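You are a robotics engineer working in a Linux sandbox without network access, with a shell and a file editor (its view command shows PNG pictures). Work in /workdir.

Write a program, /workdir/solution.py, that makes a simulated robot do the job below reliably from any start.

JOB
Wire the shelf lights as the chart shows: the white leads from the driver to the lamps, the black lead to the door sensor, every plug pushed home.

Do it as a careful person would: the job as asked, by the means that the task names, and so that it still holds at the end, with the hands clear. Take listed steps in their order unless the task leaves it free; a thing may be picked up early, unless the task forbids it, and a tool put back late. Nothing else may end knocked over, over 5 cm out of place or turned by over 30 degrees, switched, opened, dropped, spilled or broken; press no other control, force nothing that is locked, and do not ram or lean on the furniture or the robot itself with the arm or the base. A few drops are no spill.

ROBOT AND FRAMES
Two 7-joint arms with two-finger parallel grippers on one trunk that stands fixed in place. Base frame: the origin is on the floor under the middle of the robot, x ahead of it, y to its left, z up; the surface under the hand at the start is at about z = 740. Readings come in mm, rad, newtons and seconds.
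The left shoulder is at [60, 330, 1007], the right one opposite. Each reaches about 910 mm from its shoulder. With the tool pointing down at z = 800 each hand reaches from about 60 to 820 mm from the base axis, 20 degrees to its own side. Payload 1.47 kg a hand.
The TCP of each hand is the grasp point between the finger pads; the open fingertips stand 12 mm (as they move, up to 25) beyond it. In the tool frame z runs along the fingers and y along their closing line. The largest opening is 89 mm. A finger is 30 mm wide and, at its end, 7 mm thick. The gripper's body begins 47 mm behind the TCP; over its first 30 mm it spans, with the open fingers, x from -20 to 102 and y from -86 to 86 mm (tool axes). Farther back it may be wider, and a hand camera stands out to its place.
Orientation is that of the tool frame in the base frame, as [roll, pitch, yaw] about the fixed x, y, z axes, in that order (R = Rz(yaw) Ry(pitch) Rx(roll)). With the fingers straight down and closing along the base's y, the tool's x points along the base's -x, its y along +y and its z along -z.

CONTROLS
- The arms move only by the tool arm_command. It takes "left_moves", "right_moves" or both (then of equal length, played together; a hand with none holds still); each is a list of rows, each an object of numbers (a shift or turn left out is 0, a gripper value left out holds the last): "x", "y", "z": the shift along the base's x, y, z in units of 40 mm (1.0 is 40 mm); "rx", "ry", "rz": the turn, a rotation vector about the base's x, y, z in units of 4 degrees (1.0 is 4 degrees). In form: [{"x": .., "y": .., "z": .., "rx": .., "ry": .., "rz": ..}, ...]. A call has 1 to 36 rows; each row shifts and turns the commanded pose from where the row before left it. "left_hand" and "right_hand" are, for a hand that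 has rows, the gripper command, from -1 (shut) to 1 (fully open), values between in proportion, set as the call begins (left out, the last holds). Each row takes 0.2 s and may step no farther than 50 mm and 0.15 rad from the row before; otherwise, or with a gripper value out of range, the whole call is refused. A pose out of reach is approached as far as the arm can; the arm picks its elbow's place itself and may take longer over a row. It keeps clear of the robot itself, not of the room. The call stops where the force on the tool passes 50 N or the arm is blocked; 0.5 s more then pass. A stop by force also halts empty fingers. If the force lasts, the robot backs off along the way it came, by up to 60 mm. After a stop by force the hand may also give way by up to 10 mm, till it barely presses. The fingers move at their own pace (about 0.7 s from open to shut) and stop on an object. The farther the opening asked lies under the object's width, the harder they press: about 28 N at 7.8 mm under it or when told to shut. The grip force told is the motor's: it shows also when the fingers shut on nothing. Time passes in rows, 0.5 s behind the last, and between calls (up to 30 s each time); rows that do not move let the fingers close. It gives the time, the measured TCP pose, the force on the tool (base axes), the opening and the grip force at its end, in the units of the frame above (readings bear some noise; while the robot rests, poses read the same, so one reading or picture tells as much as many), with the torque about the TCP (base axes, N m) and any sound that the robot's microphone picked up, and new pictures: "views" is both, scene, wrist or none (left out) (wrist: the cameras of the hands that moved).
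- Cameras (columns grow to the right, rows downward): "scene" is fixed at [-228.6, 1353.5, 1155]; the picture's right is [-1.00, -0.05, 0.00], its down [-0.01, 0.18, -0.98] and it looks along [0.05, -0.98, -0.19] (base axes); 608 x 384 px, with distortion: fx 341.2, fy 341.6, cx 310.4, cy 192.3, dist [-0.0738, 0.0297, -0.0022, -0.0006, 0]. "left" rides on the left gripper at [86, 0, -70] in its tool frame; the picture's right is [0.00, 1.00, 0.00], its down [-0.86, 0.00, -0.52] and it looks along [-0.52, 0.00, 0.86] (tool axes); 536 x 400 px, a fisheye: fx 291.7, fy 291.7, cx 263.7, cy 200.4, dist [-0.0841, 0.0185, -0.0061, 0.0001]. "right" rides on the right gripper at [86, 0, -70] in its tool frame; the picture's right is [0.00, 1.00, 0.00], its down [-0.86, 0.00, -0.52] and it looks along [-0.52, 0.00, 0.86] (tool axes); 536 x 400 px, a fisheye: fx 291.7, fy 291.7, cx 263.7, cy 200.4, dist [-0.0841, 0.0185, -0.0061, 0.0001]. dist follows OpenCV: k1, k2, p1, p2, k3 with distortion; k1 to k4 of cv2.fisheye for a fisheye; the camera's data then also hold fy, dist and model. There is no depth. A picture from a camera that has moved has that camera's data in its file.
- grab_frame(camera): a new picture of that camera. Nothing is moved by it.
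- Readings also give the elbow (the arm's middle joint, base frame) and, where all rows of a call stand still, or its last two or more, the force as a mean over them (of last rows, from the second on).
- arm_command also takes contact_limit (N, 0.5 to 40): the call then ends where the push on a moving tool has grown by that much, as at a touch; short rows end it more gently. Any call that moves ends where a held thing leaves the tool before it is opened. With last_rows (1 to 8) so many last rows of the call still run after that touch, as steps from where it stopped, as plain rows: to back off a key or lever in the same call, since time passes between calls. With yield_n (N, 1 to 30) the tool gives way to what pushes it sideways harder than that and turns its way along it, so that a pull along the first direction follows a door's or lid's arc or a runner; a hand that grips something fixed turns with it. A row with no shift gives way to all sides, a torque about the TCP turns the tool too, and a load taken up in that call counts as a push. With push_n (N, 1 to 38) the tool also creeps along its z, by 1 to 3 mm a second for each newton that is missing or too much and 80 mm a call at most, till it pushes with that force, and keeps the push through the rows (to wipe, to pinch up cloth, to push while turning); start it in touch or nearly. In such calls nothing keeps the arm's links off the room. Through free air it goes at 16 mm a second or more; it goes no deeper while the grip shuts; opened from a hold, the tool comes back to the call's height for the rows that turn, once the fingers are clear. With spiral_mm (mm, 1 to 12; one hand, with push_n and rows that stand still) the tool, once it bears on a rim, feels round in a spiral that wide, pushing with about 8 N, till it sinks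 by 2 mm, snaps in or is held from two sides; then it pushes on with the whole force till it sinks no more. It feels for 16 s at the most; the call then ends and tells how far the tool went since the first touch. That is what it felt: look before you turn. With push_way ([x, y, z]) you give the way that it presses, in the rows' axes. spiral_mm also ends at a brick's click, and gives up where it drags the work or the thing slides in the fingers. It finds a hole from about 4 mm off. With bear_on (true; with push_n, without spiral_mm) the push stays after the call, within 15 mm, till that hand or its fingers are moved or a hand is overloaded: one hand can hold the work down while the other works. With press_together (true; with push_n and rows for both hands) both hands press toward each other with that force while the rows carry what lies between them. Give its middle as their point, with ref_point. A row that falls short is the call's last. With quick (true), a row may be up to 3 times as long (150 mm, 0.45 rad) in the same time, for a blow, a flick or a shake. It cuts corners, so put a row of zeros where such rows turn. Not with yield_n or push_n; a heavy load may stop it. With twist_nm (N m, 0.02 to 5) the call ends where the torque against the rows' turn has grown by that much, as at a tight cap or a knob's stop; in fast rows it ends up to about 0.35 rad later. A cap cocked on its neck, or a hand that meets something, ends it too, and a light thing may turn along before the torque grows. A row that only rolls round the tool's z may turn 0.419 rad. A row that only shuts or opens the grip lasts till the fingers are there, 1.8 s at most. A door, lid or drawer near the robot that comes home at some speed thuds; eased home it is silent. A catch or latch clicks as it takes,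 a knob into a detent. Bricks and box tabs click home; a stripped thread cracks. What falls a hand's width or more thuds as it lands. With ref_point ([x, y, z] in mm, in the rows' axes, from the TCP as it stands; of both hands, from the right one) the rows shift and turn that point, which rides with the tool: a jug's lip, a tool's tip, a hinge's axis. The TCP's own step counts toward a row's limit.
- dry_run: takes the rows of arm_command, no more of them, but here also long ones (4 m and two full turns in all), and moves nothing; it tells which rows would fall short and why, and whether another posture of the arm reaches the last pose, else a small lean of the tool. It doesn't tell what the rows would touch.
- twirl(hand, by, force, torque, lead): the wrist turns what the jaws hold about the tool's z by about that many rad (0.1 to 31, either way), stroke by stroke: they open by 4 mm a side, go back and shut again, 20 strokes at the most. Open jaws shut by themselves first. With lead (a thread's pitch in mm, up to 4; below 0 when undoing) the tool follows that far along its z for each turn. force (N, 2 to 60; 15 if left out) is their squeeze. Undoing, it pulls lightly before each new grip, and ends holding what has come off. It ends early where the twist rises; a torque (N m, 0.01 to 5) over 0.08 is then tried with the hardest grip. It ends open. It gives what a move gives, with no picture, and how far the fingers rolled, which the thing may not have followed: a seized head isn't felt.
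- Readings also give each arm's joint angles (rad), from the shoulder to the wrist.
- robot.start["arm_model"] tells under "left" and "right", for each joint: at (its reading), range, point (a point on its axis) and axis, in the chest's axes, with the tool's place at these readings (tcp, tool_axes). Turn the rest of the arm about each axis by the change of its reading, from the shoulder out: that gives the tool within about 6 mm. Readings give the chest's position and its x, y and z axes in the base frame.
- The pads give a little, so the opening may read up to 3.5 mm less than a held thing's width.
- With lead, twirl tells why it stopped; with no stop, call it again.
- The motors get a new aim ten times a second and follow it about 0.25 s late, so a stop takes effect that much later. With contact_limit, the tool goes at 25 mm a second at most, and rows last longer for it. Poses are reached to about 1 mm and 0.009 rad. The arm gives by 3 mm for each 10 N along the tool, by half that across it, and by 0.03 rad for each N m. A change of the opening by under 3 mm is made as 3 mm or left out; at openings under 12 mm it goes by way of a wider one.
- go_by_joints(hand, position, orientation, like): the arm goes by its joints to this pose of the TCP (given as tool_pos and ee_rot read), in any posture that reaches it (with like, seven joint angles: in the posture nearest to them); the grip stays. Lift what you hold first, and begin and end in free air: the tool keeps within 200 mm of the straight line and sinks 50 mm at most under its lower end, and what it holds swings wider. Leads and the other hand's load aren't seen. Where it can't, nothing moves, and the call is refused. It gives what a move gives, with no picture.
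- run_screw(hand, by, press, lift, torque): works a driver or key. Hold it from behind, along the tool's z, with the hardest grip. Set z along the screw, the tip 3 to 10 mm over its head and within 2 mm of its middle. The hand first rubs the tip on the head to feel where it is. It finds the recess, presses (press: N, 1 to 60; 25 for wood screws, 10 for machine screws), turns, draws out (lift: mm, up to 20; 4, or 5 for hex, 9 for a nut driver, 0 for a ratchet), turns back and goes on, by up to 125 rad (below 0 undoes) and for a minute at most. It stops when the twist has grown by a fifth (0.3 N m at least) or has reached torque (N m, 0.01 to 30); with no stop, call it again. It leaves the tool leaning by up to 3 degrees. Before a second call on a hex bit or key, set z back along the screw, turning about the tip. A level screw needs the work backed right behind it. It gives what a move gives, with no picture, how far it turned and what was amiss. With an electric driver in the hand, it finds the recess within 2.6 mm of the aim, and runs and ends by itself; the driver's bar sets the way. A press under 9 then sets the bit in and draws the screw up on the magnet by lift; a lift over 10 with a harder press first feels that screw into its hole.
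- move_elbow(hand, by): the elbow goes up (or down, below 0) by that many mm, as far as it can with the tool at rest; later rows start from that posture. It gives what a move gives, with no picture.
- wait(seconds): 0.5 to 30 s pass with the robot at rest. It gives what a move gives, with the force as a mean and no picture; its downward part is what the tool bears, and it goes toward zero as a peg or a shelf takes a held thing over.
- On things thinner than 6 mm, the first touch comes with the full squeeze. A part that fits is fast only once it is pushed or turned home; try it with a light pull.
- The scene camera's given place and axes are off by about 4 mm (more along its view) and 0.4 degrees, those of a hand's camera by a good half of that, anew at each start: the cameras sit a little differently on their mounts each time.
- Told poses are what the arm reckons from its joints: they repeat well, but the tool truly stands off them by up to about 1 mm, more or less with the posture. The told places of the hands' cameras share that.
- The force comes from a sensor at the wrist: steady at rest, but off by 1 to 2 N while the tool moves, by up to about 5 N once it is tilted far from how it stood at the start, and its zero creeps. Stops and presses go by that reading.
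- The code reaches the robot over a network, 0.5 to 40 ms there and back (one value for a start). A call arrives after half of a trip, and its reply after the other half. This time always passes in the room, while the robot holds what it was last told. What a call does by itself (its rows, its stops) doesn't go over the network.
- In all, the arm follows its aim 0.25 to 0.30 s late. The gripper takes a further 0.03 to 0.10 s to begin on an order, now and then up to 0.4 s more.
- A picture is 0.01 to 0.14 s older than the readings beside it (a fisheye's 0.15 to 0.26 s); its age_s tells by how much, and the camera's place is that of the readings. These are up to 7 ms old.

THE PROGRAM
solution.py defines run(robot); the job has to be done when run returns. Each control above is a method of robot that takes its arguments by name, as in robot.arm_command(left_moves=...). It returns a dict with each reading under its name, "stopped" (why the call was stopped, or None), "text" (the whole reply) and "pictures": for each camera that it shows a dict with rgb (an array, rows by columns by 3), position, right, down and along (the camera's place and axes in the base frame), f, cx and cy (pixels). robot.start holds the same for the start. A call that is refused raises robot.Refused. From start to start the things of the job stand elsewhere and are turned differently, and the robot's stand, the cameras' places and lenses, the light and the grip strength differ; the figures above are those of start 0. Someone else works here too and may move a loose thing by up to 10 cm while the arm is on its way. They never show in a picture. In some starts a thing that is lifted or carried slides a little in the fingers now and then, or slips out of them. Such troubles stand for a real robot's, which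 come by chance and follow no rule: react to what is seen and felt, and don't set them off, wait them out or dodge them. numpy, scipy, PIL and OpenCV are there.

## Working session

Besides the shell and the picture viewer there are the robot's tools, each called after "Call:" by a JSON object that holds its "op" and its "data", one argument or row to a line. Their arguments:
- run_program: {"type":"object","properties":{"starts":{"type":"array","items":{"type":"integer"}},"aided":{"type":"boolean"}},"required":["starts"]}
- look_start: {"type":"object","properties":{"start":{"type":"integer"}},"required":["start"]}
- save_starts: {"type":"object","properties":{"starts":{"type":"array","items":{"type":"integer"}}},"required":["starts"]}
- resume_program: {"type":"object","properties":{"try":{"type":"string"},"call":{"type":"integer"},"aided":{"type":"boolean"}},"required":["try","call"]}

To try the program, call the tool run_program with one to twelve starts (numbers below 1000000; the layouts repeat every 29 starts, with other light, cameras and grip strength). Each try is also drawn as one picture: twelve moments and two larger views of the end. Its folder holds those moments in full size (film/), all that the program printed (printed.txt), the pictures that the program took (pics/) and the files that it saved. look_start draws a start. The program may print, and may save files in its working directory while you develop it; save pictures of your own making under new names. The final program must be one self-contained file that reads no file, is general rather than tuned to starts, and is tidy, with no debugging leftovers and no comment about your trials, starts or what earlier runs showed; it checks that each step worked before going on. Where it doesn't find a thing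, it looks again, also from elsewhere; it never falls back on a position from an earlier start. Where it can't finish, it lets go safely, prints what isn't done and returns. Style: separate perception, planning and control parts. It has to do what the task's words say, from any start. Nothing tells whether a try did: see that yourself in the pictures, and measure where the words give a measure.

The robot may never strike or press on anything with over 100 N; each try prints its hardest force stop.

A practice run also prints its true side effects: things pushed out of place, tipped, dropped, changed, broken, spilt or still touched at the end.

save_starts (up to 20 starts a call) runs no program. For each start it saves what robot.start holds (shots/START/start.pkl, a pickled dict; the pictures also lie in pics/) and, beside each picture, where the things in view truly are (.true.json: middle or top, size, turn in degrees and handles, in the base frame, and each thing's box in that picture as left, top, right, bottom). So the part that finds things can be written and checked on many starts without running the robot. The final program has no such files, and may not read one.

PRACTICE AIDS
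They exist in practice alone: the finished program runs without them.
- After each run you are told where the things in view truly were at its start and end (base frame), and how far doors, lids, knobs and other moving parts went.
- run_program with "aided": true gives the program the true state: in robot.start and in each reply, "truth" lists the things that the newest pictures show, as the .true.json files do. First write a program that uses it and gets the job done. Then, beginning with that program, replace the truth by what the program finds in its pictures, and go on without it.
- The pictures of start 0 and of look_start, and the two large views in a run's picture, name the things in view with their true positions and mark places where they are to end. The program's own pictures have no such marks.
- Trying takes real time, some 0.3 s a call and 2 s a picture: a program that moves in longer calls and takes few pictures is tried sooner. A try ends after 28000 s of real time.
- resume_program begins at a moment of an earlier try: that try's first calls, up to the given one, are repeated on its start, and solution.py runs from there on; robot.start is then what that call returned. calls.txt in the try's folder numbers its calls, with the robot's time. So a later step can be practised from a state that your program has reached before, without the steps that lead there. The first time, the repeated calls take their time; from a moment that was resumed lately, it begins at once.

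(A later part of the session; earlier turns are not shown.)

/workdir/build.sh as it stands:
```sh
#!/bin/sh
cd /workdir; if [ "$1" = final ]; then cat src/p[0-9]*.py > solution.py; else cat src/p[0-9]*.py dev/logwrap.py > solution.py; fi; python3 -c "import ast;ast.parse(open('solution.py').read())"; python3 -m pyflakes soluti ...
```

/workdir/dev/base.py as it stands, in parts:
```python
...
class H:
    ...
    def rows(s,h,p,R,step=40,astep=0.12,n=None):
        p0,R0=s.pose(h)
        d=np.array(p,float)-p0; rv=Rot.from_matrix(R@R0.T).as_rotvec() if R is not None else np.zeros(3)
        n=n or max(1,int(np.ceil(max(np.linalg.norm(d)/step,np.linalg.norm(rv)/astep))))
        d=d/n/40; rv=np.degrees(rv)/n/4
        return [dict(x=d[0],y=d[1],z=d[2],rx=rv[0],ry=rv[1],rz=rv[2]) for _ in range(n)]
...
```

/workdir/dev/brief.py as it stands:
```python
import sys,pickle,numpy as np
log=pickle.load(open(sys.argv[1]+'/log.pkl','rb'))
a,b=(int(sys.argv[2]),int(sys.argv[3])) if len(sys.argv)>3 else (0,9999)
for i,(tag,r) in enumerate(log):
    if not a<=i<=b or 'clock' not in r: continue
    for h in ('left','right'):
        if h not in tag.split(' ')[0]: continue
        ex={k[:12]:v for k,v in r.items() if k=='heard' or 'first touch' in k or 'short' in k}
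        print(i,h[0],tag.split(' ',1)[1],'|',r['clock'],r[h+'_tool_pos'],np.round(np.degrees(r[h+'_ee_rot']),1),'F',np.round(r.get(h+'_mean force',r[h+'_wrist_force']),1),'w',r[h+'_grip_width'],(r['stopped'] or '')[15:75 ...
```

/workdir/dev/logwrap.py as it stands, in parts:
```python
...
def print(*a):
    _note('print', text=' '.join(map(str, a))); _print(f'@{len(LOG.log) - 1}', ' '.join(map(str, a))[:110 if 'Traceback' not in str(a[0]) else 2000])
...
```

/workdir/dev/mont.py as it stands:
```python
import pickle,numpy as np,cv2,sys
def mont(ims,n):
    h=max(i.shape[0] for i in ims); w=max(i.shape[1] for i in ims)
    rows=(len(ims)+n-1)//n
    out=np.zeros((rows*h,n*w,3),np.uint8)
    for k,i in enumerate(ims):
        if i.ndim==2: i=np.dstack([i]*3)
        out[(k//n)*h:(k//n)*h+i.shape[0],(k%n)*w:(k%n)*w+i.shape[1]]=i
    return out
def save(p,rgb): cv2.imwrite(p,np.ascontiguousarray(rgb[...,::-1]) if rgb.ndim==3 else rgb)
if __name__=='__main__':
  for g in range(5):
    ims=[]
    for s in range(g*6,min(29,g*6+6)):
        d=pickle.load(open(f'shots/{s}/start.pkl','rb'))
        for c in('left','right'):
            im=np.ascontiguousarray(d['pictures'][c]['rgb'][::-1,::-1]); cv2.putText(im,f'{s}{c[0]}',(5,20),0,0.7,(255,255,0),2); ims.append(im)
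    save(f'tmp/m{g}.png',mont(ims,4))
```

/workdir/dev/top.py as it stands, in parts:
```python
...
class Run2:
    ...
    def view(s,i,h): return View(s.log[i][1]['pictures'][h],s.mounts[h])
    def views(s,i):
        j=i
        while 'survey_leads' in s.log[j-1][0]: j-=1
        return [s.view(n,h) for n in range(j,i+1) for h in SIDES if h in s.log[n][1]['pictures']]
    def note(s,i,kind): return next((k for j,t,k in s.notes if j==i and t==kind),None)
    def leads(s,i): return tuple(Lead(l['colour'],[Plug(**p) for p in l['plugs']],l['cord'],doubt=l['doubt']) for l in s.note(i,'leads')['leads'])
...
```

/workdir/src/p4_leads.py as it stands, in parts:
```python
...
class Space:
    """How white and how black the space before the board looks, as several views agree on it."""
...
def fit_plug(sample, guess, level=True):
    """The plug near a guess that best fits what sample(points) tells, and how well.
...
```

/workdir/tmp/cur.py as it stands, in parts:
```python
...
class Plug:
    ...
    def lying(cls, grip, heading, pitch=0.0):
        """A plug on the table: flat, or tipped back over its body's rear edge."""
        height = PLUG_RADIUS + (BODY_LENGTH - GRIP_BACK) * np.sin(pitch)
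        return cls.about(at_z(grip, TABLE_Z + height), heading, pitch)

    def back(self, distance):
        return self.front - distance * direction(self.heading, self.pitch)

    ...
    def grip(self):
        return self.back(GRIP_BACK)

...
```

```bash
cd /workdir; export OMP_NUM_THREADS=1; python3 dev/steps.py runs/018_start19 | head -40; python3 dev/steps.py runs/018_start22 | head -24; cat dev/top.py dev/logwrap.py
```

```text
== runs/018_start19
@8 d0.6 l [103,-30]-23° >[46,112] c0.5 n1/1.0 z767 w12.9 
@18 d0.6 l [92,46]-4° >3 c0.4 !FAULT drop 3 n1/1.0 !Looking again: the plug has slipped z767 w12.9 
@35 d0.6 l [64,109]8° >1 c0.2 n2/1.0 z766 w12.9 | t29.2 p26.6(1s,0°) p19.3(2s,1°) *snap 
@50 d0.6 l [57,-1]-9° >3 c0.2 !FAULT half 3 n2/1.1 z767 w12.9 | t28.4 p26.8(1s,0°) p24.5(1s,1°) p19.2(2s,1°) *snap 
@68 d0.6 l [58,207]30° >2 c0.8 !FAULT pitchdown 2 n2/1.0 z769 w12.9 | t28.9 p27.2(1s,1°) p23.1(2s,2°) S16.6(10s,-1°) p15.8(2s,1°) | t18.9 
@93 d0.6 r [146,-139]-48° >C c0.5 n3/1.0 z766 w12.9 | t30.9 p27.4(1s,0°) p20.1(2s,1°) *snap 
@108 d0.6 l [70,262]65°^17 >2 c0.8 !FAULT drop 2 n3/0.9 !Looking again: the plug has slipped z770 w12.9 
@126 d0.6 l [68,127]16° ~3>[55,138] c0.2 z766 w3.3 
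@135 d0.6 l [68,123]44° >2 c0.4 n2/0.9 z766 w12.9 | t30.7 p30.2(1s,0°) S27.5(17s,1°) | t29.9 p29.5(1s,0°) S29.7(17s,0°) 
@161 d0.6 l [121,306]7° >A c0.4 n2/0.9 z766 w12.9 | t28.0 p25.5(1s,0°) p17.6(2s,1°) *snap 
@176 d0.6 l [158,187]-8° >2 c0.7 n1/1.0 z766 w12.9 | t27.7 p27.4(1s,1°) S24.9(17s,1°) | t28.1 p27.6(1s,0°) S23.8(17s,2°) p23.3(2s,3°) 
@203 d0.6 l [161,187]-17° >2 c0.7 n1/1.0 z766 w12.9 | t27.3 p27.2(1s,0°) S24.3(17s,2°) | t27.4 p27.3(1s,0°) S27.1(17s,0°) 
@229 d0.6 l [160,187]-16° >2 c0.7 n1/1.0 z766 w12.9 | t27.8 p27.6(1s,1°) S25.2(17s,2°) | t27.8 p27.5(1s,0°) S27.5(17s,0°) 
@255 d0.6 l [159,187]-16° >2 c0.7 n1/1.0 z766 w12.9 | t28.2 p27.9(1s,1°) S25.5(17s,1°) | t28.1 p27.8(1s,1°) S27.8(17s,1°) 
@281 d0.6 l [159,187]-16° >2 c0.7 n1/1.0 z766 w12.9 | t28.4 p28.1(1s,1°) S24.9(17s,3°) | t28.3 p28.0(1s,0°) S27.9(17s,1°) 
@306 d0.6 l [159,187]-15° >2 c0.7 n1/1.0 z766 w12.9 | t27.9 p27.7(1s,0°) S24.5(17s,3°) | t27.9 p27.6(1s,1°) S27.5(17s,0°) 
@332 d0.6 l [161,187]-16° >2 c0.7 n1/1.0 z766 w12.9 | t28.0 p28.0(1s,1°) S24.9(17s,1°) | t27.7 p27.7(1s,0°) S27.5(17s,1°) 
@358 d0.6 l [160,188]-16° >2 c0.7 n0/1.0 z766 w12.9 | t28.1 p27.8(1s,1°) S25.2(17s,1°) | t28.1 p27.9(1s,0°) S27.8(17s,1°) 
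@384 d0.6 l [160,187]-16° >2 c0.7 n1/1.0 z766 w12.9 | t28.2 p27.8(1s,1°) S25.1(17s,2°) | t28.3 p28.0(1s,1°) S28.0(17s,0°) 
@410 d0.6 l [159,189]-16° >2 c0.7 n1/1.0 z766 w12.9 | t27.7 p27.4(1s,0°) S23.5(17s,1°) | t26.5 p26.0(1s,1°) S25.9(17s,1°) 
@436 d0.6 l [161,189]-15° >2 c0.7 n1/1.0 z766 w12.9 | t28.4 p27.9(1s,1°) S25.4(17s,1°) | t28.3 p28.0(1s,0°) S28.0(17s,0°) 
@462 d0.6 l [160,189]-15° >2 c0.7 n1/1.0 z766 w12.9 | t27.9 p27.7(1s,0°) S25.2(17s,1°) | t27.9 p27.5(1s,1°) S27.2(17s,1°) 
@488 d0.6 l [161,190]-16° >2 c0.7 n1/1.0 z766 w12.9 | t28.4 p27.8(1s,0°) S25.4(17s,1°) | t28.4 p28.0(1s,0°) S27.7(17s,0°) 
@514 d0.6 l [159,190]-15° >2 c0.7 n1/1.0 z766 w12.9 | t29.1 p28.7(1s,0°) S25.7(16s,3°) | t29.1 p28.7(1s,1°) S28.5(17s,0°) 
@539 d0.6 l [159,190]-16° >2 c0.7 n1/1.0 z766 w12.9 | t27.8 p27.5(1s,1°) S24.4(14s,4°) | t28.0 p27.5(1s,1°) S27.6(17s,0°) 
@564 d0.6 l [160,189]-15° >2 c0.7 n0/1.0 z766 w12.9 | t28.8 p28.2(1s,1°) S25.6(17s,1°) | t28.7 p28.3(1s,1°) S28.0(17s,1°) 
@590 d0.6 l [160,189]-15° >2 c0.7 n0/1.0 z766 w12.6 | t28.4 p27.8(1s,1°) S24.9(14s,4°) | t28.5 p28.2(1s,0°) S28.2(17s,1°) 
@615 d0.6 l [160,188]-16° >2 c0.7 n1/1.0 z766 w12.9 | t27.8 p27.4(1s,1°) S25.0(17s,2°) | t27.6 p27.4(1s,0°) S27.3(17s,0°) 
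@641 d0.6 l [160,187]-16° >2 c0.7 n1/1.0 z766 w12.9 | t27.8 p27.5(1s,1°) S24.8(17s,1°) | t27.7 p27.3(1s,0°) S27.2(17s,1°) 
@667 d0.6 l [161,187]-17° >2 c0.7 n1/1.0 z766 w12.9 | t27.2 p27.1(1s,1°) S24.7(17s,1°) | t27.3 p27.3(1s,1°) S27.0(17s,1°) 
@693 d0.6 l [160,187]-17° >2 c0.7 n0/1.0 z766 w12.9 | t27.7 p27.2(1s,0°) S24.7(17s,2°) | t27.6 p27.3(1s,0°) S27.4(17s,0°) 
@719 d0.6 l [158,186]-17° >2 c0.7 n1/1.0 z766 w12.9 | t27.6 p27.2(1s,1°) S24.6(17s,1°) | t27.6 p27.1(1s,0°) S27.2(17s,1°) 
@745 d0.6 l [160,186]-16° >2 c0.7 n1/1.0 z766 w12.9 | t28.7 p28.3(1s,1°) S25.8(17s,2°) | t28.7 p28.3(1s,0°) S28.6(17s,1°) 
@771 d0.6 l [159,186]-16° >2 c0.7 n1/1.0 z766 w12.9 | t28.2 p27.8(1s,1°) S25.1(13s,3°) | t28.2 p28.0(1s,0°) S27.9(17s,0°) 
@796 d0.6 l [159,186]-16° >2 c0.7 n1/1.0 z766 w12.9 | t28.1 p27.6(1s,0°) S24.8(17s,2°) | t27.7 p27.5(1s,0°) S27.2(17s,1°) 
@822 d0.6 l [161,185]-16° >2 c0.7 n1/1.0 z766 w12.9 | t27.7 p27.4(1s,1°) S24.6(17s,2°) | t27.8 p27.5(1s,0°) S27.6(17s,0°) 
@848 d0.6 l [160,185]-16° >2 c0.7 n1/1.0 z766 w12.9 | t28.0 p27.7(1s,0°) S24.9(17s,2°) | t28.0 p27.7(1s,1°) S27.5(17s,1°) 
@874 d0.6 l [160,186]-17° >2 c0.7 n1/1.0 z766 w12.9 | t28.1 p27.7(1s,1°) S25.3(17s,1°) | t27.8 p27.4(1s,0°) S27.6(17s,0°) 
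@900 d0.6 l [160,186]-15° >2 c0.7 n1/1.0 z766 w12.9 | t27.3 p27.0(1s,0°) S23.7(14s,4°) | t27.2 p26.9(1s,1°) S26.8(17s,1°) 
== runs/018_start22
@8 d0.6 r [118,-205]11° >[141,-201] c0.1 n2/1.0 z766 w12.7 
@18 d0.7 r [120,45]-15° >[92,-66] c0.4 n3/1.0 z766 w12.7 
@28 d0.7 l [122,-7]24° >1 c0.5 !FAULT half 1 n1/1.0 z767 w12.7 | t27.8 p25.2(1s,0°) p23.2(1s,0°) p17.8(2s,1°) *snap 
@46 d0.7 r [128,-37]-44° >3 c0.4 !FAULT slide 3 n3/1.0 z768 w12.7 | t22.8 p22.6(1s,1°) S14.8(4s,1°) *snap 
@60 d0.7 r [67,-114]-16° >C c0.3 n3/1.0 z766 w12.7 | t30.0 p27.2(1s,1°) p20.0(2s,1°) *snap 
@75 d0.7 l [131,338]23° >A c0.4 !FAULT slideback A n2/1.0 z769 w12.7 | t34.2 p34.2(1s,0°) S23.8(3s,4°) *snap 
@89 d0.7 l [118,204]48° >2 c0.7 n3/1.0 z765 w12.7 | t30.4 p28.2(1s,0°) p20.5(2s,1°) *snap 
@104 d0.6 l [69,160]37° >B c0.2 !FAULT aim B n3/1.0 z766 w12.7 | t29.4 p28.9(1s,1°) S28.8(17s,1°) | t29.4 p28.9(1s,1°) S29.1(17s,1°) 
@130 d0.6 l [62,162]14° >B c0.2 n3/1.0 z766 w12.7 | t28.1 p26.5(1s,0°) p19.4(2s,1°) *snap 
@145 d0.7 r [158,-204]13° >SW c0.6 !FAULT mouth SW n2/1.0 !Looking again: the plug has slipped z765 w12.7 | t32.8 
@165 d1.0 r [26,-375]-92° >SW c7.0 n5/0.6 !Looking again: something is in the fingers' way 
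@177 d1.0 r [26,-375]-92° >SW c10.0 n5/0.6 !Looking again: something is in the fingers' way 
@191 d1.1 r [26,-375]-92° >SW c13.0 n5/0.6 !Looking again: something is in the fingers' way 
@201 d1.0 r [26,-374]-91° >SW c16.0 n5/0.6 !Looking again: something is in the fingers' way 
@215 d1.2 r [17,-332]64° ~3>[54,-320] c6.3 !Looking again: a hand fell short 
@227 d1.0 r [21,-332]75° ~3>[58,-371] c6.2 !Looking again: a move was stopped: stopped in row 14 (right hand): the 
@238 d0.9 r [22,-332]75° ~3>[59,-372] c6.2 !Looking again: a hand fell short 
@251 d1.0 r [21,-333]76° ~3>[59,-372] c6.2 !Looking again: a hand fell short 
@263 d1.0 r [23,-333]72° ~3>[59,-373] c6.2 !Looking again: a hand fell short 
@276 d1.0 r [19,-333]70° ~3>[58,-369] c6.2 !Looking again: a hand fell short 
@288 d1.0 r [20,-333]65° ~3>[58,-371] c6.2 !Looking again: a hand fell short 
@300 d1.0 r [20,-332]68° ~3>[58,-370] c6.2 !Looking again: a move was stopped: stopped in row 13 (right hand): the 
@311 d0.9 r [19,-333]75° ~3>[58,-370] c6.2 !Looking again: a hand fell short 
exec(open('/workdir/dev/data.py').read())
class Run2:
        s.log=pickle.load(open(path+'/log.pkl','rb')); s.notes=pickle.load(open(path+'/notes.pkl','rb'))
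        k=[k for _,t,k in s.notes if t=='board'][0]; s.board=Board(k['middle'],k['heading'],k['sockets']); s.sh=k['shift']; s.wiring=k['wiring']
        s.surveys=[i for i,t,k in s.notes if t=='leads']
        s.mounts={h:Mount(s.sh[h]) for h in SIDES}
        V=s.views(s.surveys[0]); s.mounts['left'].turn,s.mounts['right'].turn=find_mount_turns(V[2],V[1],s.board)
    def view(s,i,h): return View(s.log[i][1]['pictures'][h],s.mounts[h])
    def views(s,i):
        j=i
        while 'survey_leads' in s.log[j-1][0]: j-=1
        return [s.view(n,h) for n in range(j,i+1) for h in SIDES if h in s.log[n][1]['pictures']]
    def note(s,i,kind): return next((k for j,t,k in s.notes if j==i and t==kind),None)
    def leads(s,i): return tuple(Lead(l['colour'],[Plug(**p) for p in l['plugs']],l['cord'],doubt=l['doubt']) for l in s.note(i,'leads')['leads'])
def mosaic(views,b,step=2.0,z=8,mid=0,half=500):
    pts=grid(b.point(-30,mid+half,z),-step*b.inward,-step*b.leftward,int(380/step),int(2*half/step))
    best=np.full(pts.shape[:2],-1e9); out=np.zeros(pts.shape,np.float32)
    for v in views:
        rgb,ins=v.warp(pts); w=-np.linalg.norm(pts-v.position,axis=-1)-1000*(~ins)-300*v.behind_fingers(pts)
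        m=w>best; out[m]=rgb[m]*(120/max(rgb[ins].mean() if ins.any() else 1,1)); best[m]=w[m]
    return np.ascontiguousarray(out.clip(0,255).astype(np.uint8))
def overlay(im,b,leads,step,mid=0,half=500,st=None):
    P=lambda p:(int((mid+half-b.left_of(p))/step),int((b.before(p)+30)/step))
    for l,col in zip(leads,((255,0,0),(0,160,255),(255,0,255),(0,255,0))):
        for q in l.cord[::2]: cv2.circle(im,P(q),1,col,-1)
        for p in l.plugs: cv2.line(im,P(p.front),P(p.back(26)),col,2)
    if st: cv2.arrowedLine(im,P(st['hold'][0]),P(st['hold'][0]+st['target']['front']-st['plug']['front']),(255,255,0),1)
if __name__=='__main__':
    ims=[]; step=float(sys.argv[2])
    for a in sys.argv[3:]:
        p,_,ks=a.partition(':'); R=Run2('runs/'+p)
        for i in ([int(x) for x in ks.split(',')] if ks else R.surveys):
            im=mosaic(R.views(i)[:4],R.board,step); overlay(im,R.board,R.leads(i),step,st=R.note(i,'step'))
            cv2.putText(im,f'{p[9:]} @{i}',(3,im.shape[0]-5),0,0.5,(255,255,0),1); ims.append(im)
    save('tmp/v.png',mont(ims,int(sys.argv[1])))


# ---- development only: log every reply
import pickle as _pickle, time as _time, traceback as _tb, sys as _sys
class _Logged:
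    def __init__(s, robot):
        s._r = robot; s.start = robot.start; s.Refused = robot.Refused; s.log = [('start', robot.start)]; s.notes = []
    def __getattr__(s, name):
        f = getattr(s._r, name)
        def g(**k):
            r = f(**k)
            fr = _sys._getframe(1); names = []
            while fr and len(names) < 5:
                if fr.f_code.co_name not in ('command', 'g', '_run', 'run', '<module>'): names.append(fr.f_code.co_name)
                if fr.f_code.co_name == 'run': break
                fr = fr.f_back
            hands = '+'.join(h for h in ('left', 'right') if h + '_moves' in k)
            s.log.append((f"{hands} {'<'.join(names[:3])}", r))
            return r
        return g
def _plain(p): return dict(front=p.front, heading=p.heading, socket=p.socket, pitch=p.pitch)
def _note(kind, **k): LOG.notes.append((len(LOG.log) - 1, kind, k))
_sb = survey_board
def survey_board(arms):
    b, w = _sb(arms); _note('board', middle=b.middle, heading=b.heading, sockets=b.sockets, wiring=w, shift={h: m.shift for h, m in arms.mounts.items()}); return b, w
_ns = Planner.next_step
def _next(self, leads, home, *a):
    _note('leads', leads=[dict(colour=l.colour, plugs=[_plain(p) for p in l.plugs], cord=l.cord, doubt=l.doubt) for l in leads], home=list(home))
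    st = _ns(self, leads, home, *a)
    if st: _note('step', lead=leads.index(st.lead), end=st.end, plug=_plain(st.plug), target=_plain(st.target), cord=st.cord_point, hold=st.hold(), hand=st.hand(),
                 cost=self.effort(st) + hindrance(*st.hold(), np.vstack([x.spheres for x in leads if x is not st.lead]), 1.5))
    return st
Planner.next_step = _next
_ft = find_mount_turns
def find_mount_turns(*a):
    t = _ft(*a); _note('turns', turns=t); return t
_fp = find_plug_near
def find_plug_near(v, g, c):
    p, s = _fp(v, g, c); _note('near', plug=_plain(p), off=p.grip - g.grip, score=s); return p, s
_print = print
def print(*a):
    _note('print', text=' '.join(map(str, a))); _print(f'@{len(LOG.log) - 1}', ' '.join(map(str, a))[:110 if 'Traceback' not in str(a[0]) else 2000])
_run = run
def run(robot):
    lg = _Logged(robot)
    globals()['LOG'] = lg
    try:
        _run(lg)
    except Exception:
        print(_tb.format_exc())
    finally:
        _pickle.dump(lg.log, open('log.pkl', 'wb')); _pickle.dump(lg.notes, open('notes.pkl', 'wb'))
```

```bash
cd /workdir && export OMP_NUM_THREADS=1; python3 dev/top.py 2 1.4 018_start19:68,93,135,203 018_start22:165,227
```

```text
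(no output)
```

View /workdir/tmp/v.png

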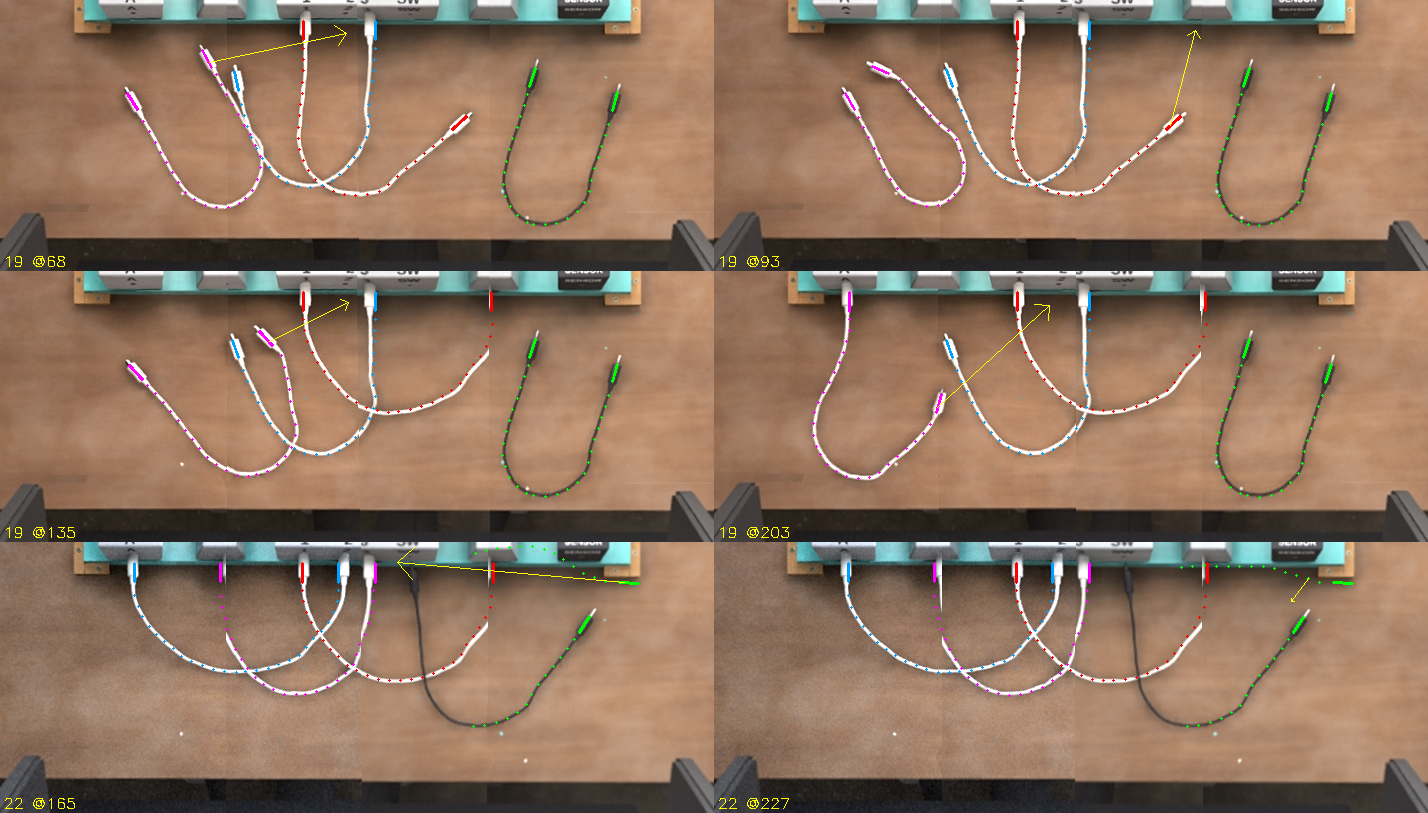

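```bash
cd /workdir && export OMP_NUM_THREADS=1; cat dev/hold.py; python3 dev/hold.py 6 018_start19:50:260; python3 dev/brief.py runs/018_start19 72 90
```

```text
import sys,pickle; sys.path.insert(0,'/workdir/dev')
from mont import *
ims=[]
for a in sys.argv[2:]:
    p,i0,i1=a.split(':'); log=pickle.load(open('runs/'+p+'/log.pkl','rb'))
    for i in range(int(i0),int(i1)):
        t,r=log[i]
        if 'survey' in t or not r['pictures']: continue
        h=t.split()[0]
        if '+' in h: h=min(('left','right'),key=lambda s:r[s+'_tool_pos'][2])
        im=np.ascontiguousarray(cv2.resize(r['pictures'][h]['rgb'][130:350,170:360],None,fx=1.15,fy=1.15)); cv2.putText(im,f'{p[9:]}@{i}',(3,14),0,.5,(255,255,0),1); ims.append(im)
save('tmp/v.png',mont(ims,int(sys.argv[1])))
72 l move<carry<carry | 166.9 [495.2, 256.8, 828.3] [180.   13.8  29.6] F [-0.2  0.4 -0.4] w 12.9    
73 l move<carry<carry | 169.3 [489.8, 73.1, 827.9] [ 1.798e+02  0.000e+00 -1.000e-01] F [ 0.2  0.4 -0.7] w 12.9    
74 l move<plug_in<plug_in | 170.4 [490.8, 74.4, 802.8] [-1.797e+02  0.000e+00 -1.000e-01] F [-0.2  0.2  0. ] w 12.9    
75 l move<plug_in<plug_in | 171.7 [507.3, 73.4, 802.9] [ 1.798e+02  1.000e-01 -2.000e-01] F [ 0.1  0.1 -0.4] w 12.9    PIC
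76 l feel<plug_in<plug_in | 173.4 [521.2, 74.6, 802.1] [1.798e+02 1.000e-01 3.000e-01] F [ 0.   0.3 -1.7] w 12.9 6 (left hand): the force on the tool changed by as much as w   
77 l push<press<press | 174.5 [522.9, 74.1, 801.3] [-180.     0.6    0.2] F [-6.   1.3 -0.5] w 12.9    
78 l push<press<press | 176.5 [527.0, 74.2, 794.4] [-1.795e+02  1.900e+00 -1.000e-01] F [-17.1   2.9  -1.4] w 12.9    
79 l push<press<press | 186.6 [533.5, 74.3, 784.3] [177.   -0.7  -0.4] F [-9.   0.5 -3.2] w 12.9 7 (left hand): it sank and bears again, or is held from two  {'the left too': [6.4, 0.2, -9.8]}  
80 l push<press<press | 188.5 [534.3, 74.0, 784.0] [177.5   0.6  -0.3] F [-19.4   4.3   9. ] w 12.9    
81 l move<draw_back<plug_in | 190.2 [518.2, 74.4, 784.6] [ 1.792e+02 -1.600e+00 -1.000e-01] F [2.  0.1 2. ] w 12.9    
82 l move<draw_back<plug_in | 191.4 [506.2, 74.5, 783.8] [-1.797e+02  2.000e-01 -1.000e-01] F [1.6 0.1 2.9] w 12.9    
83 l move<plug_in<plug_in | 192.7 [507.4, 73.2, 805.3] [-1.797e+02  2.000e-01 -1.000e-01] F [ 0.1  0.1 -0.4] w 12.9    PIC
84 l feel<plug_in<plug_in | 194.9 [531.2, 74.0, 804.8] [179.7  -0.2   0. ] F [-0.1  0.3  0. ] w 12.9    
85 l move<draw_back<plug_in | 196.6 [506.9, 74.6, 805.6] [ 1.797e+02 -2.000e-01 -1.000e-01] F [ 0.3 -0.1  0. ] w 12.9    
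86 l move<draw_back<plug_in | 197.9 [490.4, 73.9, 805.4] [-1.797e+02  2.000e-01 -1.000e-01] F [ 0.4  0.3 -0.4] w 12.9    
87 l move<carry<carry | 199.2 [490.0, 74.4, 828.6] [-1.797e+02  2.000e-01 -1.000e-01] F [ 0.3  0.6 -0.2] w 12.9    
88 l move<carry<carry | 201.7 [485.3, 291.3, 826.7] [-179.8    0.     4.8] F [ 0.3 -0.1 -0.2] w 12.9    
89 l feel<lay_down<carry_out | 204.5 [486.4, 291.0, 784.4] [-1.798e+02 -1.000e-01  4.800e+00] F [1.3 0.2 1.7] w 12.9 11 (left hand): the force on the tool changed by as much as    
90 l set_opening<let_go<advance | 206.0 [485.8, 291.1, 783.7] [1.797e+02 1.000e-01 4.300e+00] F [0.2 0.2 0.1] w 21.5    
```

View /workdir/tmp/v.png

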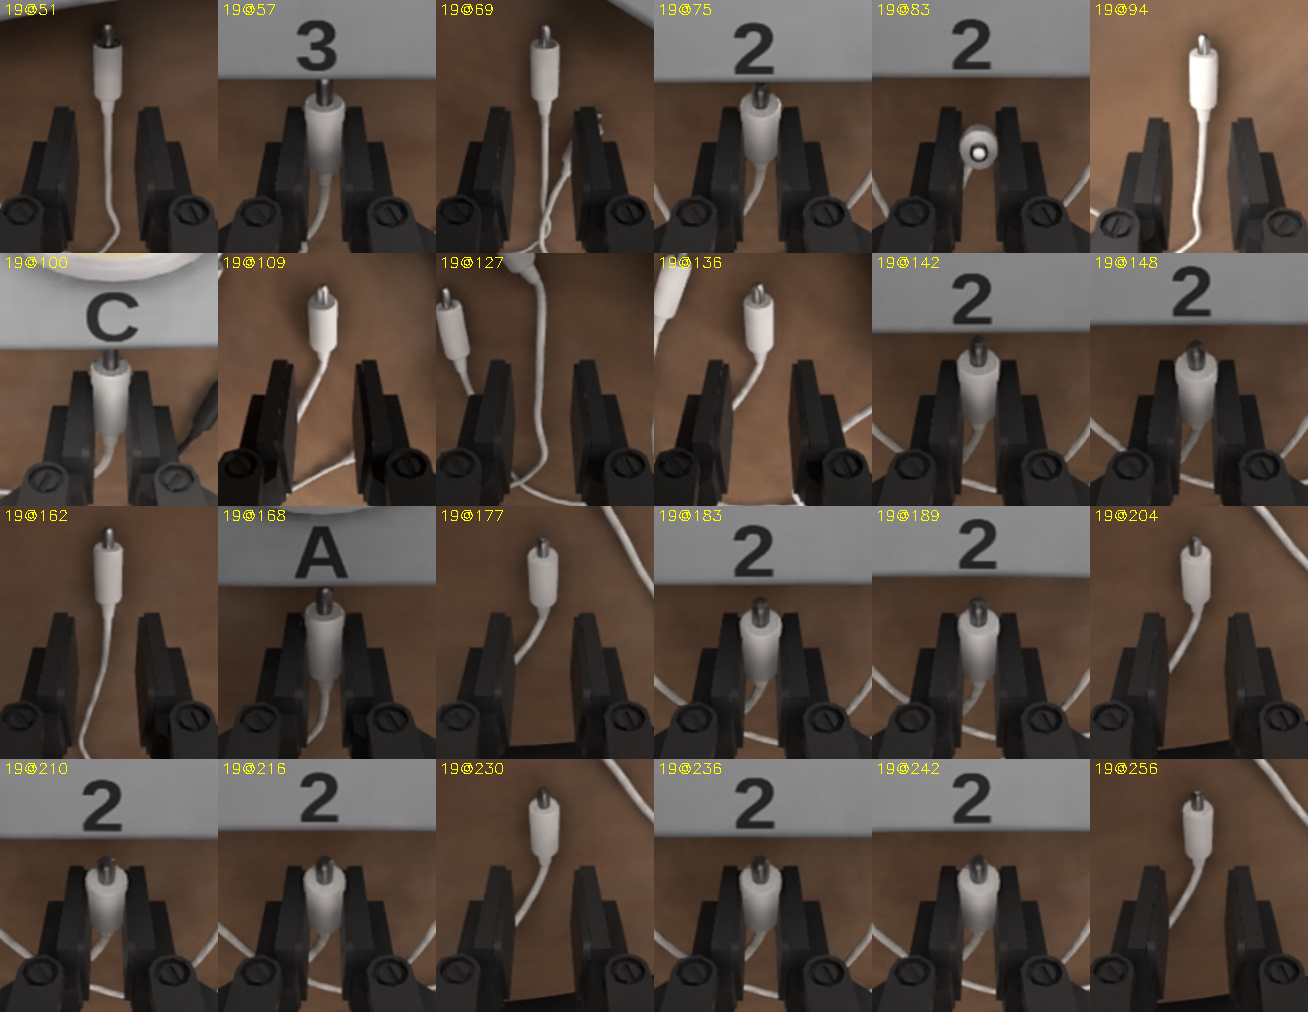

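```bash
cd /workdir && ./build.sh && cat dev/data.py | head -20 && cat > dev/t36.py <<'E'
__name__='x'; exec(open('/workdir/dev/top.py').read())
# hover pictures: dump crops rectified on the plug, with labels
out=[]
for path in sys.argv[1:]:
    R=Run2(path); b=R.board
    for j,t,k in R.notes:
        if t!='near': continue
        i=max(s for s in R.surveys if s<=j); st=R.note(i,'step'); col=R.leads(i)[st['lead']].colour
        v=R.view(j,st['hand']); p=Plug(**k['plug'])
        tr=[x for x in R.log[j][1].get('truth',[]) if 'plug' in x['name']]
        z=None
        if tr:
            x=min(tr,key=lambda x:np.linalg.norm(np.array(x.get('middle',[0,0,0]))[:2]-p.grip[:2])); z=x['middle'][2]
        out.append(dict(run=path[5:],j=j,col=col,view=v,plug=p,z=z,score=k['score']))
import copyreg
pickle.dump([dict(o,view=o['view'].__dict__,plug=o['plug'].__dict__) for o in out],open('tmp/near.pkl','wb'))
print(len(out),[(o['run'],o['j'],o['z']) for o in out if o['z'] and o['z']>747.4][:80])
E
export OMP_NUM_THREADS=1; python3 dev/t36.py runs/018* runs/017* runs/015* runs/016* runs/014*
```

```text
python3.13: can't open file '/workdir/dev/t36.py': [Errno 2] No such file or directory
```

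```bash
cd /workdir && sed -i 's/; python3 -m pyflakes.*//' build.sh && ./build.sh; head -20 dev/data.py; cat > dev/t36.py <<'E'
__name__='x'; exec(open('/workdir/dev/top.py').read())
# hover pictures: dump crops rectified on the plug, with labels
out=[]
for path in sys.argv[1:]:
    R=Run2(path); b=R.board
    for j,t,k in R.notes:
        if t!='near': continue
        i=max(s for s in R.surveys if s<=j); st=R.note(i,'step'); col=R.leads(i)[st['lead']].colour
        v=R.view(j,st['hand']); p=Plug(**k['plug'])
        tr=[x for x in R.log[j][1].get('truth',[]) if 'plug' in x['name']]
        z=None
        if tr:
            x=min(tr,key=lambda x:np.linalg.norm(np.array(x.get('middle',[0,0,0]))[:2]-p.grip[:2])); z=x['middle'][2]
        out.append(dict(run=path[5:],j=j,col=col,view=v,plug=p,z=z,score=k['score']))
pickle.dump([dict(o,view=o['view'].__dict__,plug=o['plug'].__dict__) for o in out],open('tmp/near.pkl','wb'))
print(len(out),[(o['run'],o['j'],o['z']) for o in out if o['z'] and o['z']>747.4][:80])
E
export OMP_NUM_THREADS=1; python3 dev/t36.py runs/018* runs/017* runs/015* runs/016* runs/014*
```

```text
import sys,pickle,glob,time,json,os; sys.path.insert(0,'/workdir/dev')
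from mont import *
exec(''.join(open(f).read() for f in sorted(glob.glob('/workdir/src/p[1-5]*.py')+['/workdir/src/p0_head.py'])))
OFF=dict(zip(['A','B','1','2','3','SW','C','SENSOR'],[310,190,75,25,-25,-75,-190,-310]))
def true_leads(states, board):
    L = {}
    for state in states:
        for t in state['truth']:
            if t['name'].endswith('lead'):
                key = min(L, key=lambda k: np.linalg.norm(np.subtract(k, t['centre'])), default=None)
                if key is None or np.linalg.norm(np.subtract(key, t['centre'])) > 5 or L[key][0] != t['name'].split()[0]: key = tuple(t['centre'])
                cur = L.setdefault(key, (t['name'].split()[0], []))
            elif t['name'].endswith('plug'):
                h = wrap(np.radians(t['yaw'] + 90))
                front = np.array(t['centre']) + direction(h) * (14 if cur[0] == 'white' else 12)
                so = [n for n, p in board.sockets.items() if np.linalg.norm(p - front) < 9]
                if all(np.linalg.norm(p.front - front) > 5 for p in cur[1]): cur[1].append(Plug(front, h, so[0] if so else None))
    return list(L.values())
class Run:
    def __init__(s,path):Traceback (most recent call last):
  File "/workdir/dev/t36.py", line 13, in <module>
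    x=min(tr,key=lambda x:np.linalg.norm(np.array(x.get('middle',[0,0,0]))[:2]-p.grip[:2])); z=x['middle'][2]
                                                                                               ~^^^^^^^^^^
KeyError: 'middle'
```

```bash
cd /workdir && sed -i "s/'middle'/'centre'/g" dev/t36.py && export OMP_NUM_THREADS=1; python3 dev/t36.py runs/018* runs/017* runs/015* runs/016* runs/014* | tr -d "' " | cut -c1-2500; python3 - <<'E'
import pickle
log=pickle.load(open('/workdir/runs/018_start19/log.pkl','rb'))
print([t for t in log[177][1]['truth'] if 'plug' in t['name']][:2])
E
```

```text
424[(018_start1,87,748.0),(018_start19,109,750.0),(018_start19,136,749.0),(018_start19,177,749.0),(018_start19,204,749.0),(018_start19,230,749.0),(018_start19,256,749.0),(018_start19,282,749.0),(018_start19,307,749.0),(018_start19,333,749.0),(018_start19,359,749.0),(018_start19,385,749.0),(018_start19,411,749.0),(018_start19,437,749.0),(018_start19,463,749.0),(018_start19,489,749.0),(018_start19,515,749.0),(018_start19,540,749.0),(018_start19,565,749.0),(018_start19,591,749.0),(018_start19,616,749.0),(018_start19,642,749.0),(018_start19,668,749.0),(018_start19,694,749.0),(018_start19,720,749.0),(018_start19,746,749.0),(018_start19,772,749.0),(018_start19,797,749.0),(018_start19,823,749.0),(018_start19,849,749.0),(018_start19,875,749.0),(018_start19,901,749.0),(018_start19,926,749.0),(018_start19,952,749.0),(018_start19,977,749.0),(018_start19,1003,749.0),(018_start19,1029,749.0),(018_start19,1055,749.0),(017_start10,179,748.0),(017_start19,76,750.0),(017_start19,102,750.0),(017_start19,154,750.0),(017_start19,180,750.0),(017_start19,206,750.0),(017_start19,234,750.0),(017_start19,260,750.0),(017_start19,288,750.0),(017_start19,313,750.0),(017_start19,339,750.0),(017_start19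,365,750.0),(017_start19,393,750.0),(017_start19,421,750.0),(017_start19,446,750.0),(017_start19,474,750.0),(017_start19,499,750.0),(017_start19,523,750.0),(017_start19,550,750.0),(017_start19,576,750.0),(017_start19,603,750.0),(017_start19,630,750.0),(017_start19,656,750.0),(017_start19,680,750.0),(017_start19,706,750.0),(017_start21,178,748.0),(017_start22,248,750.0),(017_start7,101,750.0),(017_start7,129,750.0),(017_start7,157,750.0),(017_start7,185,750.0),(017_start7,213,750.0),(017_start7,243,750.0),(017_start7,288,749.0),(017_start7,305,750.0),(017_start7,314,750.0),(017_start7,332,749.0),(017_start7,360,750.0),(017_start7,388,749.0),(017_start7,416,750.0),(017_start7,444,750.0),(017_start7,472,750.0)]
[{'name': 'white lead plug', 'centre': [536.0, 125.0, 783.0], 'size': [13.0, 13.0, 48.0], 'yaw': -90.0, 'tilt': 90, 'foot_top_z': [776.0, 790.0]}, {'name': 'white lead plug', 'centre': [536.0, -140.0, 783.0], 'size': [13.0, 13.0, 48.0], 'yaw': -90.0, 'tilt': 90, 'foot_top_z': [775.0, 790.0]}]
```

```bash
cd /workdir && cat > dev/t37.py <<'E'
__name__='x'; exec(open('/workdir/dev/top.py').read())
for path in sys.argv[1:]:
    R=Run2(path); b=R.board; rows=[]
    for i in R.surveys[:14]:
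        sp=Space(R.views(i)[:4],b); old=R.leads(i)
        tr=[x for j in (i,i-1) for x in R.log[j][1].get('truth',[]) if 'plug' in x['name']]
        for l in old:
            for p in l.plugs:
                if p.socket or not tr: continue
                x=min(tr,key=lambda x:np.linalg.norm(np.array(x['centre'])[:2]-p.back(14)[:2]))
                if np.linalg.norm(np.array(x['centre'])[:2]-p.back(14)[:2])>8: continue
                s=functools.partial(sp.sample,l.colour)
                f0,l0=fit_plug(s,Plug.lying(p.grip,p.heading)); f1,l1=fit_plug(s,Plug.lying(p.grip,p.heading,0.28)); f2,l2=fit_plug(s,f0,level=False)
                rows.append((path[5:],i,l.colour,x['tilt'],x['centre'][2],l0,l1,f2.front[2]-740,np.degrees(f2.pitch)))
    pickle.dump(rows,open('tmp/t37_'+path[5:]+'.pkl','wb'))
E
export OMP_NUM_THREADS=1; rm -f tmp/t37_*; ls -d runs/018* runs/017* runs/015* | xargs -P2 -n4 python3 dev/t37.py; python3 - <<'E'
import pickle,glob,numpy as np
R=[r for f in glob.glob('/workdir/tmp/t37_*') for r in pickle.load(open(f,'rb'))]
for c in ('white','black'):
    F=[r for r in R if r[2]==c and abs(r[3]-90)<=3]
    print(c,len(F),np.percentile([r[6]-r[5] for r in F],[0,5,50,95,99,100]).round(3),np.percentile([r[7] for r in F],[0,5,50,95,99,100]).round(1))
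for r in R:
    if abs(r[3]-90)>3: print(r[0],r[1],r[2][0],r[3],r[4],*np.round([r[5],r[6]-r[5],r[7],r[8]],2),end=' | ')
E
```

```text
white 643 [-0.2   -0.166 -0.123 -0.056 -0.037  0.007] [ 6.   6.   6.  10.  10.1 10.3]
black 389 [-0.155 -0.119 -0.057 -0.019 -0.009  0.006] [-1.5  6.   6.   6.3  7.2 10.3]
017_start21 162 w 81 749.0 0.75 -0.1 7.18 -8.32 | 017_start21 177 w 85 748.0 0.67 -0.02 10.0 0.0 | 017_start21 186 w 85 748.0 0.67 -0.03 10.0 0.01 | 017_start7 100 w 106 750.0 0.8 0.08 14.99 16.79 | 017_start7 128 w 106 750.0 0.81 0.1 14.98 16.46 | 017_start7 156 w 106 750.0 0.79 0.1 14.98 16.26 | 017_start7 184 w 106 750.0 0.8 0.09 14.69 15.85 | 017_start7 212 w 106 750.0 0.81 0.08 14.97 15.3 | 017_start7 242 w 106 750.0 0.82 0.1 14.4 15.83 | 017_start7 272 w 106 750.0 0.83 0.1 14.64 14.91 | 017_start7 287 w 104 749.0 0.83 0.1 13.62 14.19 | 017_start19 75 w 106 750.0 0.81 0.14 14.42 19.28 | 017_start19 101 w 106 750.0 0.75 0.11 14.76 14.1 | 017_start19 129 w 106 750.0 0.74 0.13 14.91 14.7 | 017_start19 144 w 106 750.0 0.76 0.12 14.89 15.88 | 017_start19 153 w 106 750.0 0.73 0.13 14.86 13.94 | 017_start19 179 w 106 750.0 0.77 0.14 14.69 16.34 | 017_start19 205 w 106 750.0 0.76 0.13 14.43 15.81 | 017_start19 233 w 106 750.0 0.77 0.12 14.38 16.53 | 017_start19 259 w 106 750.0 0.77 0.14 14.18 16.13 | 017_start19 287 w 106 750.0 0.77 0.13 14.51 16.45 | 017_start10 118 b 85 747.0 0.84 -0.09 10.0 0.0 | 017_start10 144 w 65 752.0 0.47 0.06 9.48 -20.64 | 017_start10 159 w 65 752.0 0.49 0.06 9.5 -20.55 | 017_start10 169 w 96 756.0 0.5 0.09 20.2 7.75 | 017_start10 178 w 84 748.0 0.79 0.02 10.25 -4.78 | 018_start1 42 w 82 748.0 0.85 -0.13 9.97 -0.05 | 018_start1 71 w 84 748.0 0.89 -0.15 7.58 -3.56 | 018_start1 86 w 85 748.0 0.88 -0.13 9.96 -0.06 | 018_start1 160 b 102 755.0 0.44 0.14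 15.18 12.63 | 018_start19 93 w 105 750.0 0.81 0.06 17.19 18.64 | 018_start19 108 w 105 750.0 0.83 0.06 17.14 19.73 | 018_start19 126 w 105 750.0 0.8 0.14 14.18 16.07 | 018_start19 135 w 103 749.0 0.77 0.12 14.13 15.21 | 018_start19 161 w 105 749.0 0.79 0.08 11.64 13.33 | 018_start19 176 w 103 749.0 0.81 0.07 11.41 13.28 | 018_start19 203 w 105 749.0 0.79 0.09 12.24 14.18 | 018_start19 229 w 105 749.0 0.79 0.08 11.52 13.46 | 018_start19 255 w 105 749.0 0.79 0.08 12.25 14.47 | 
```

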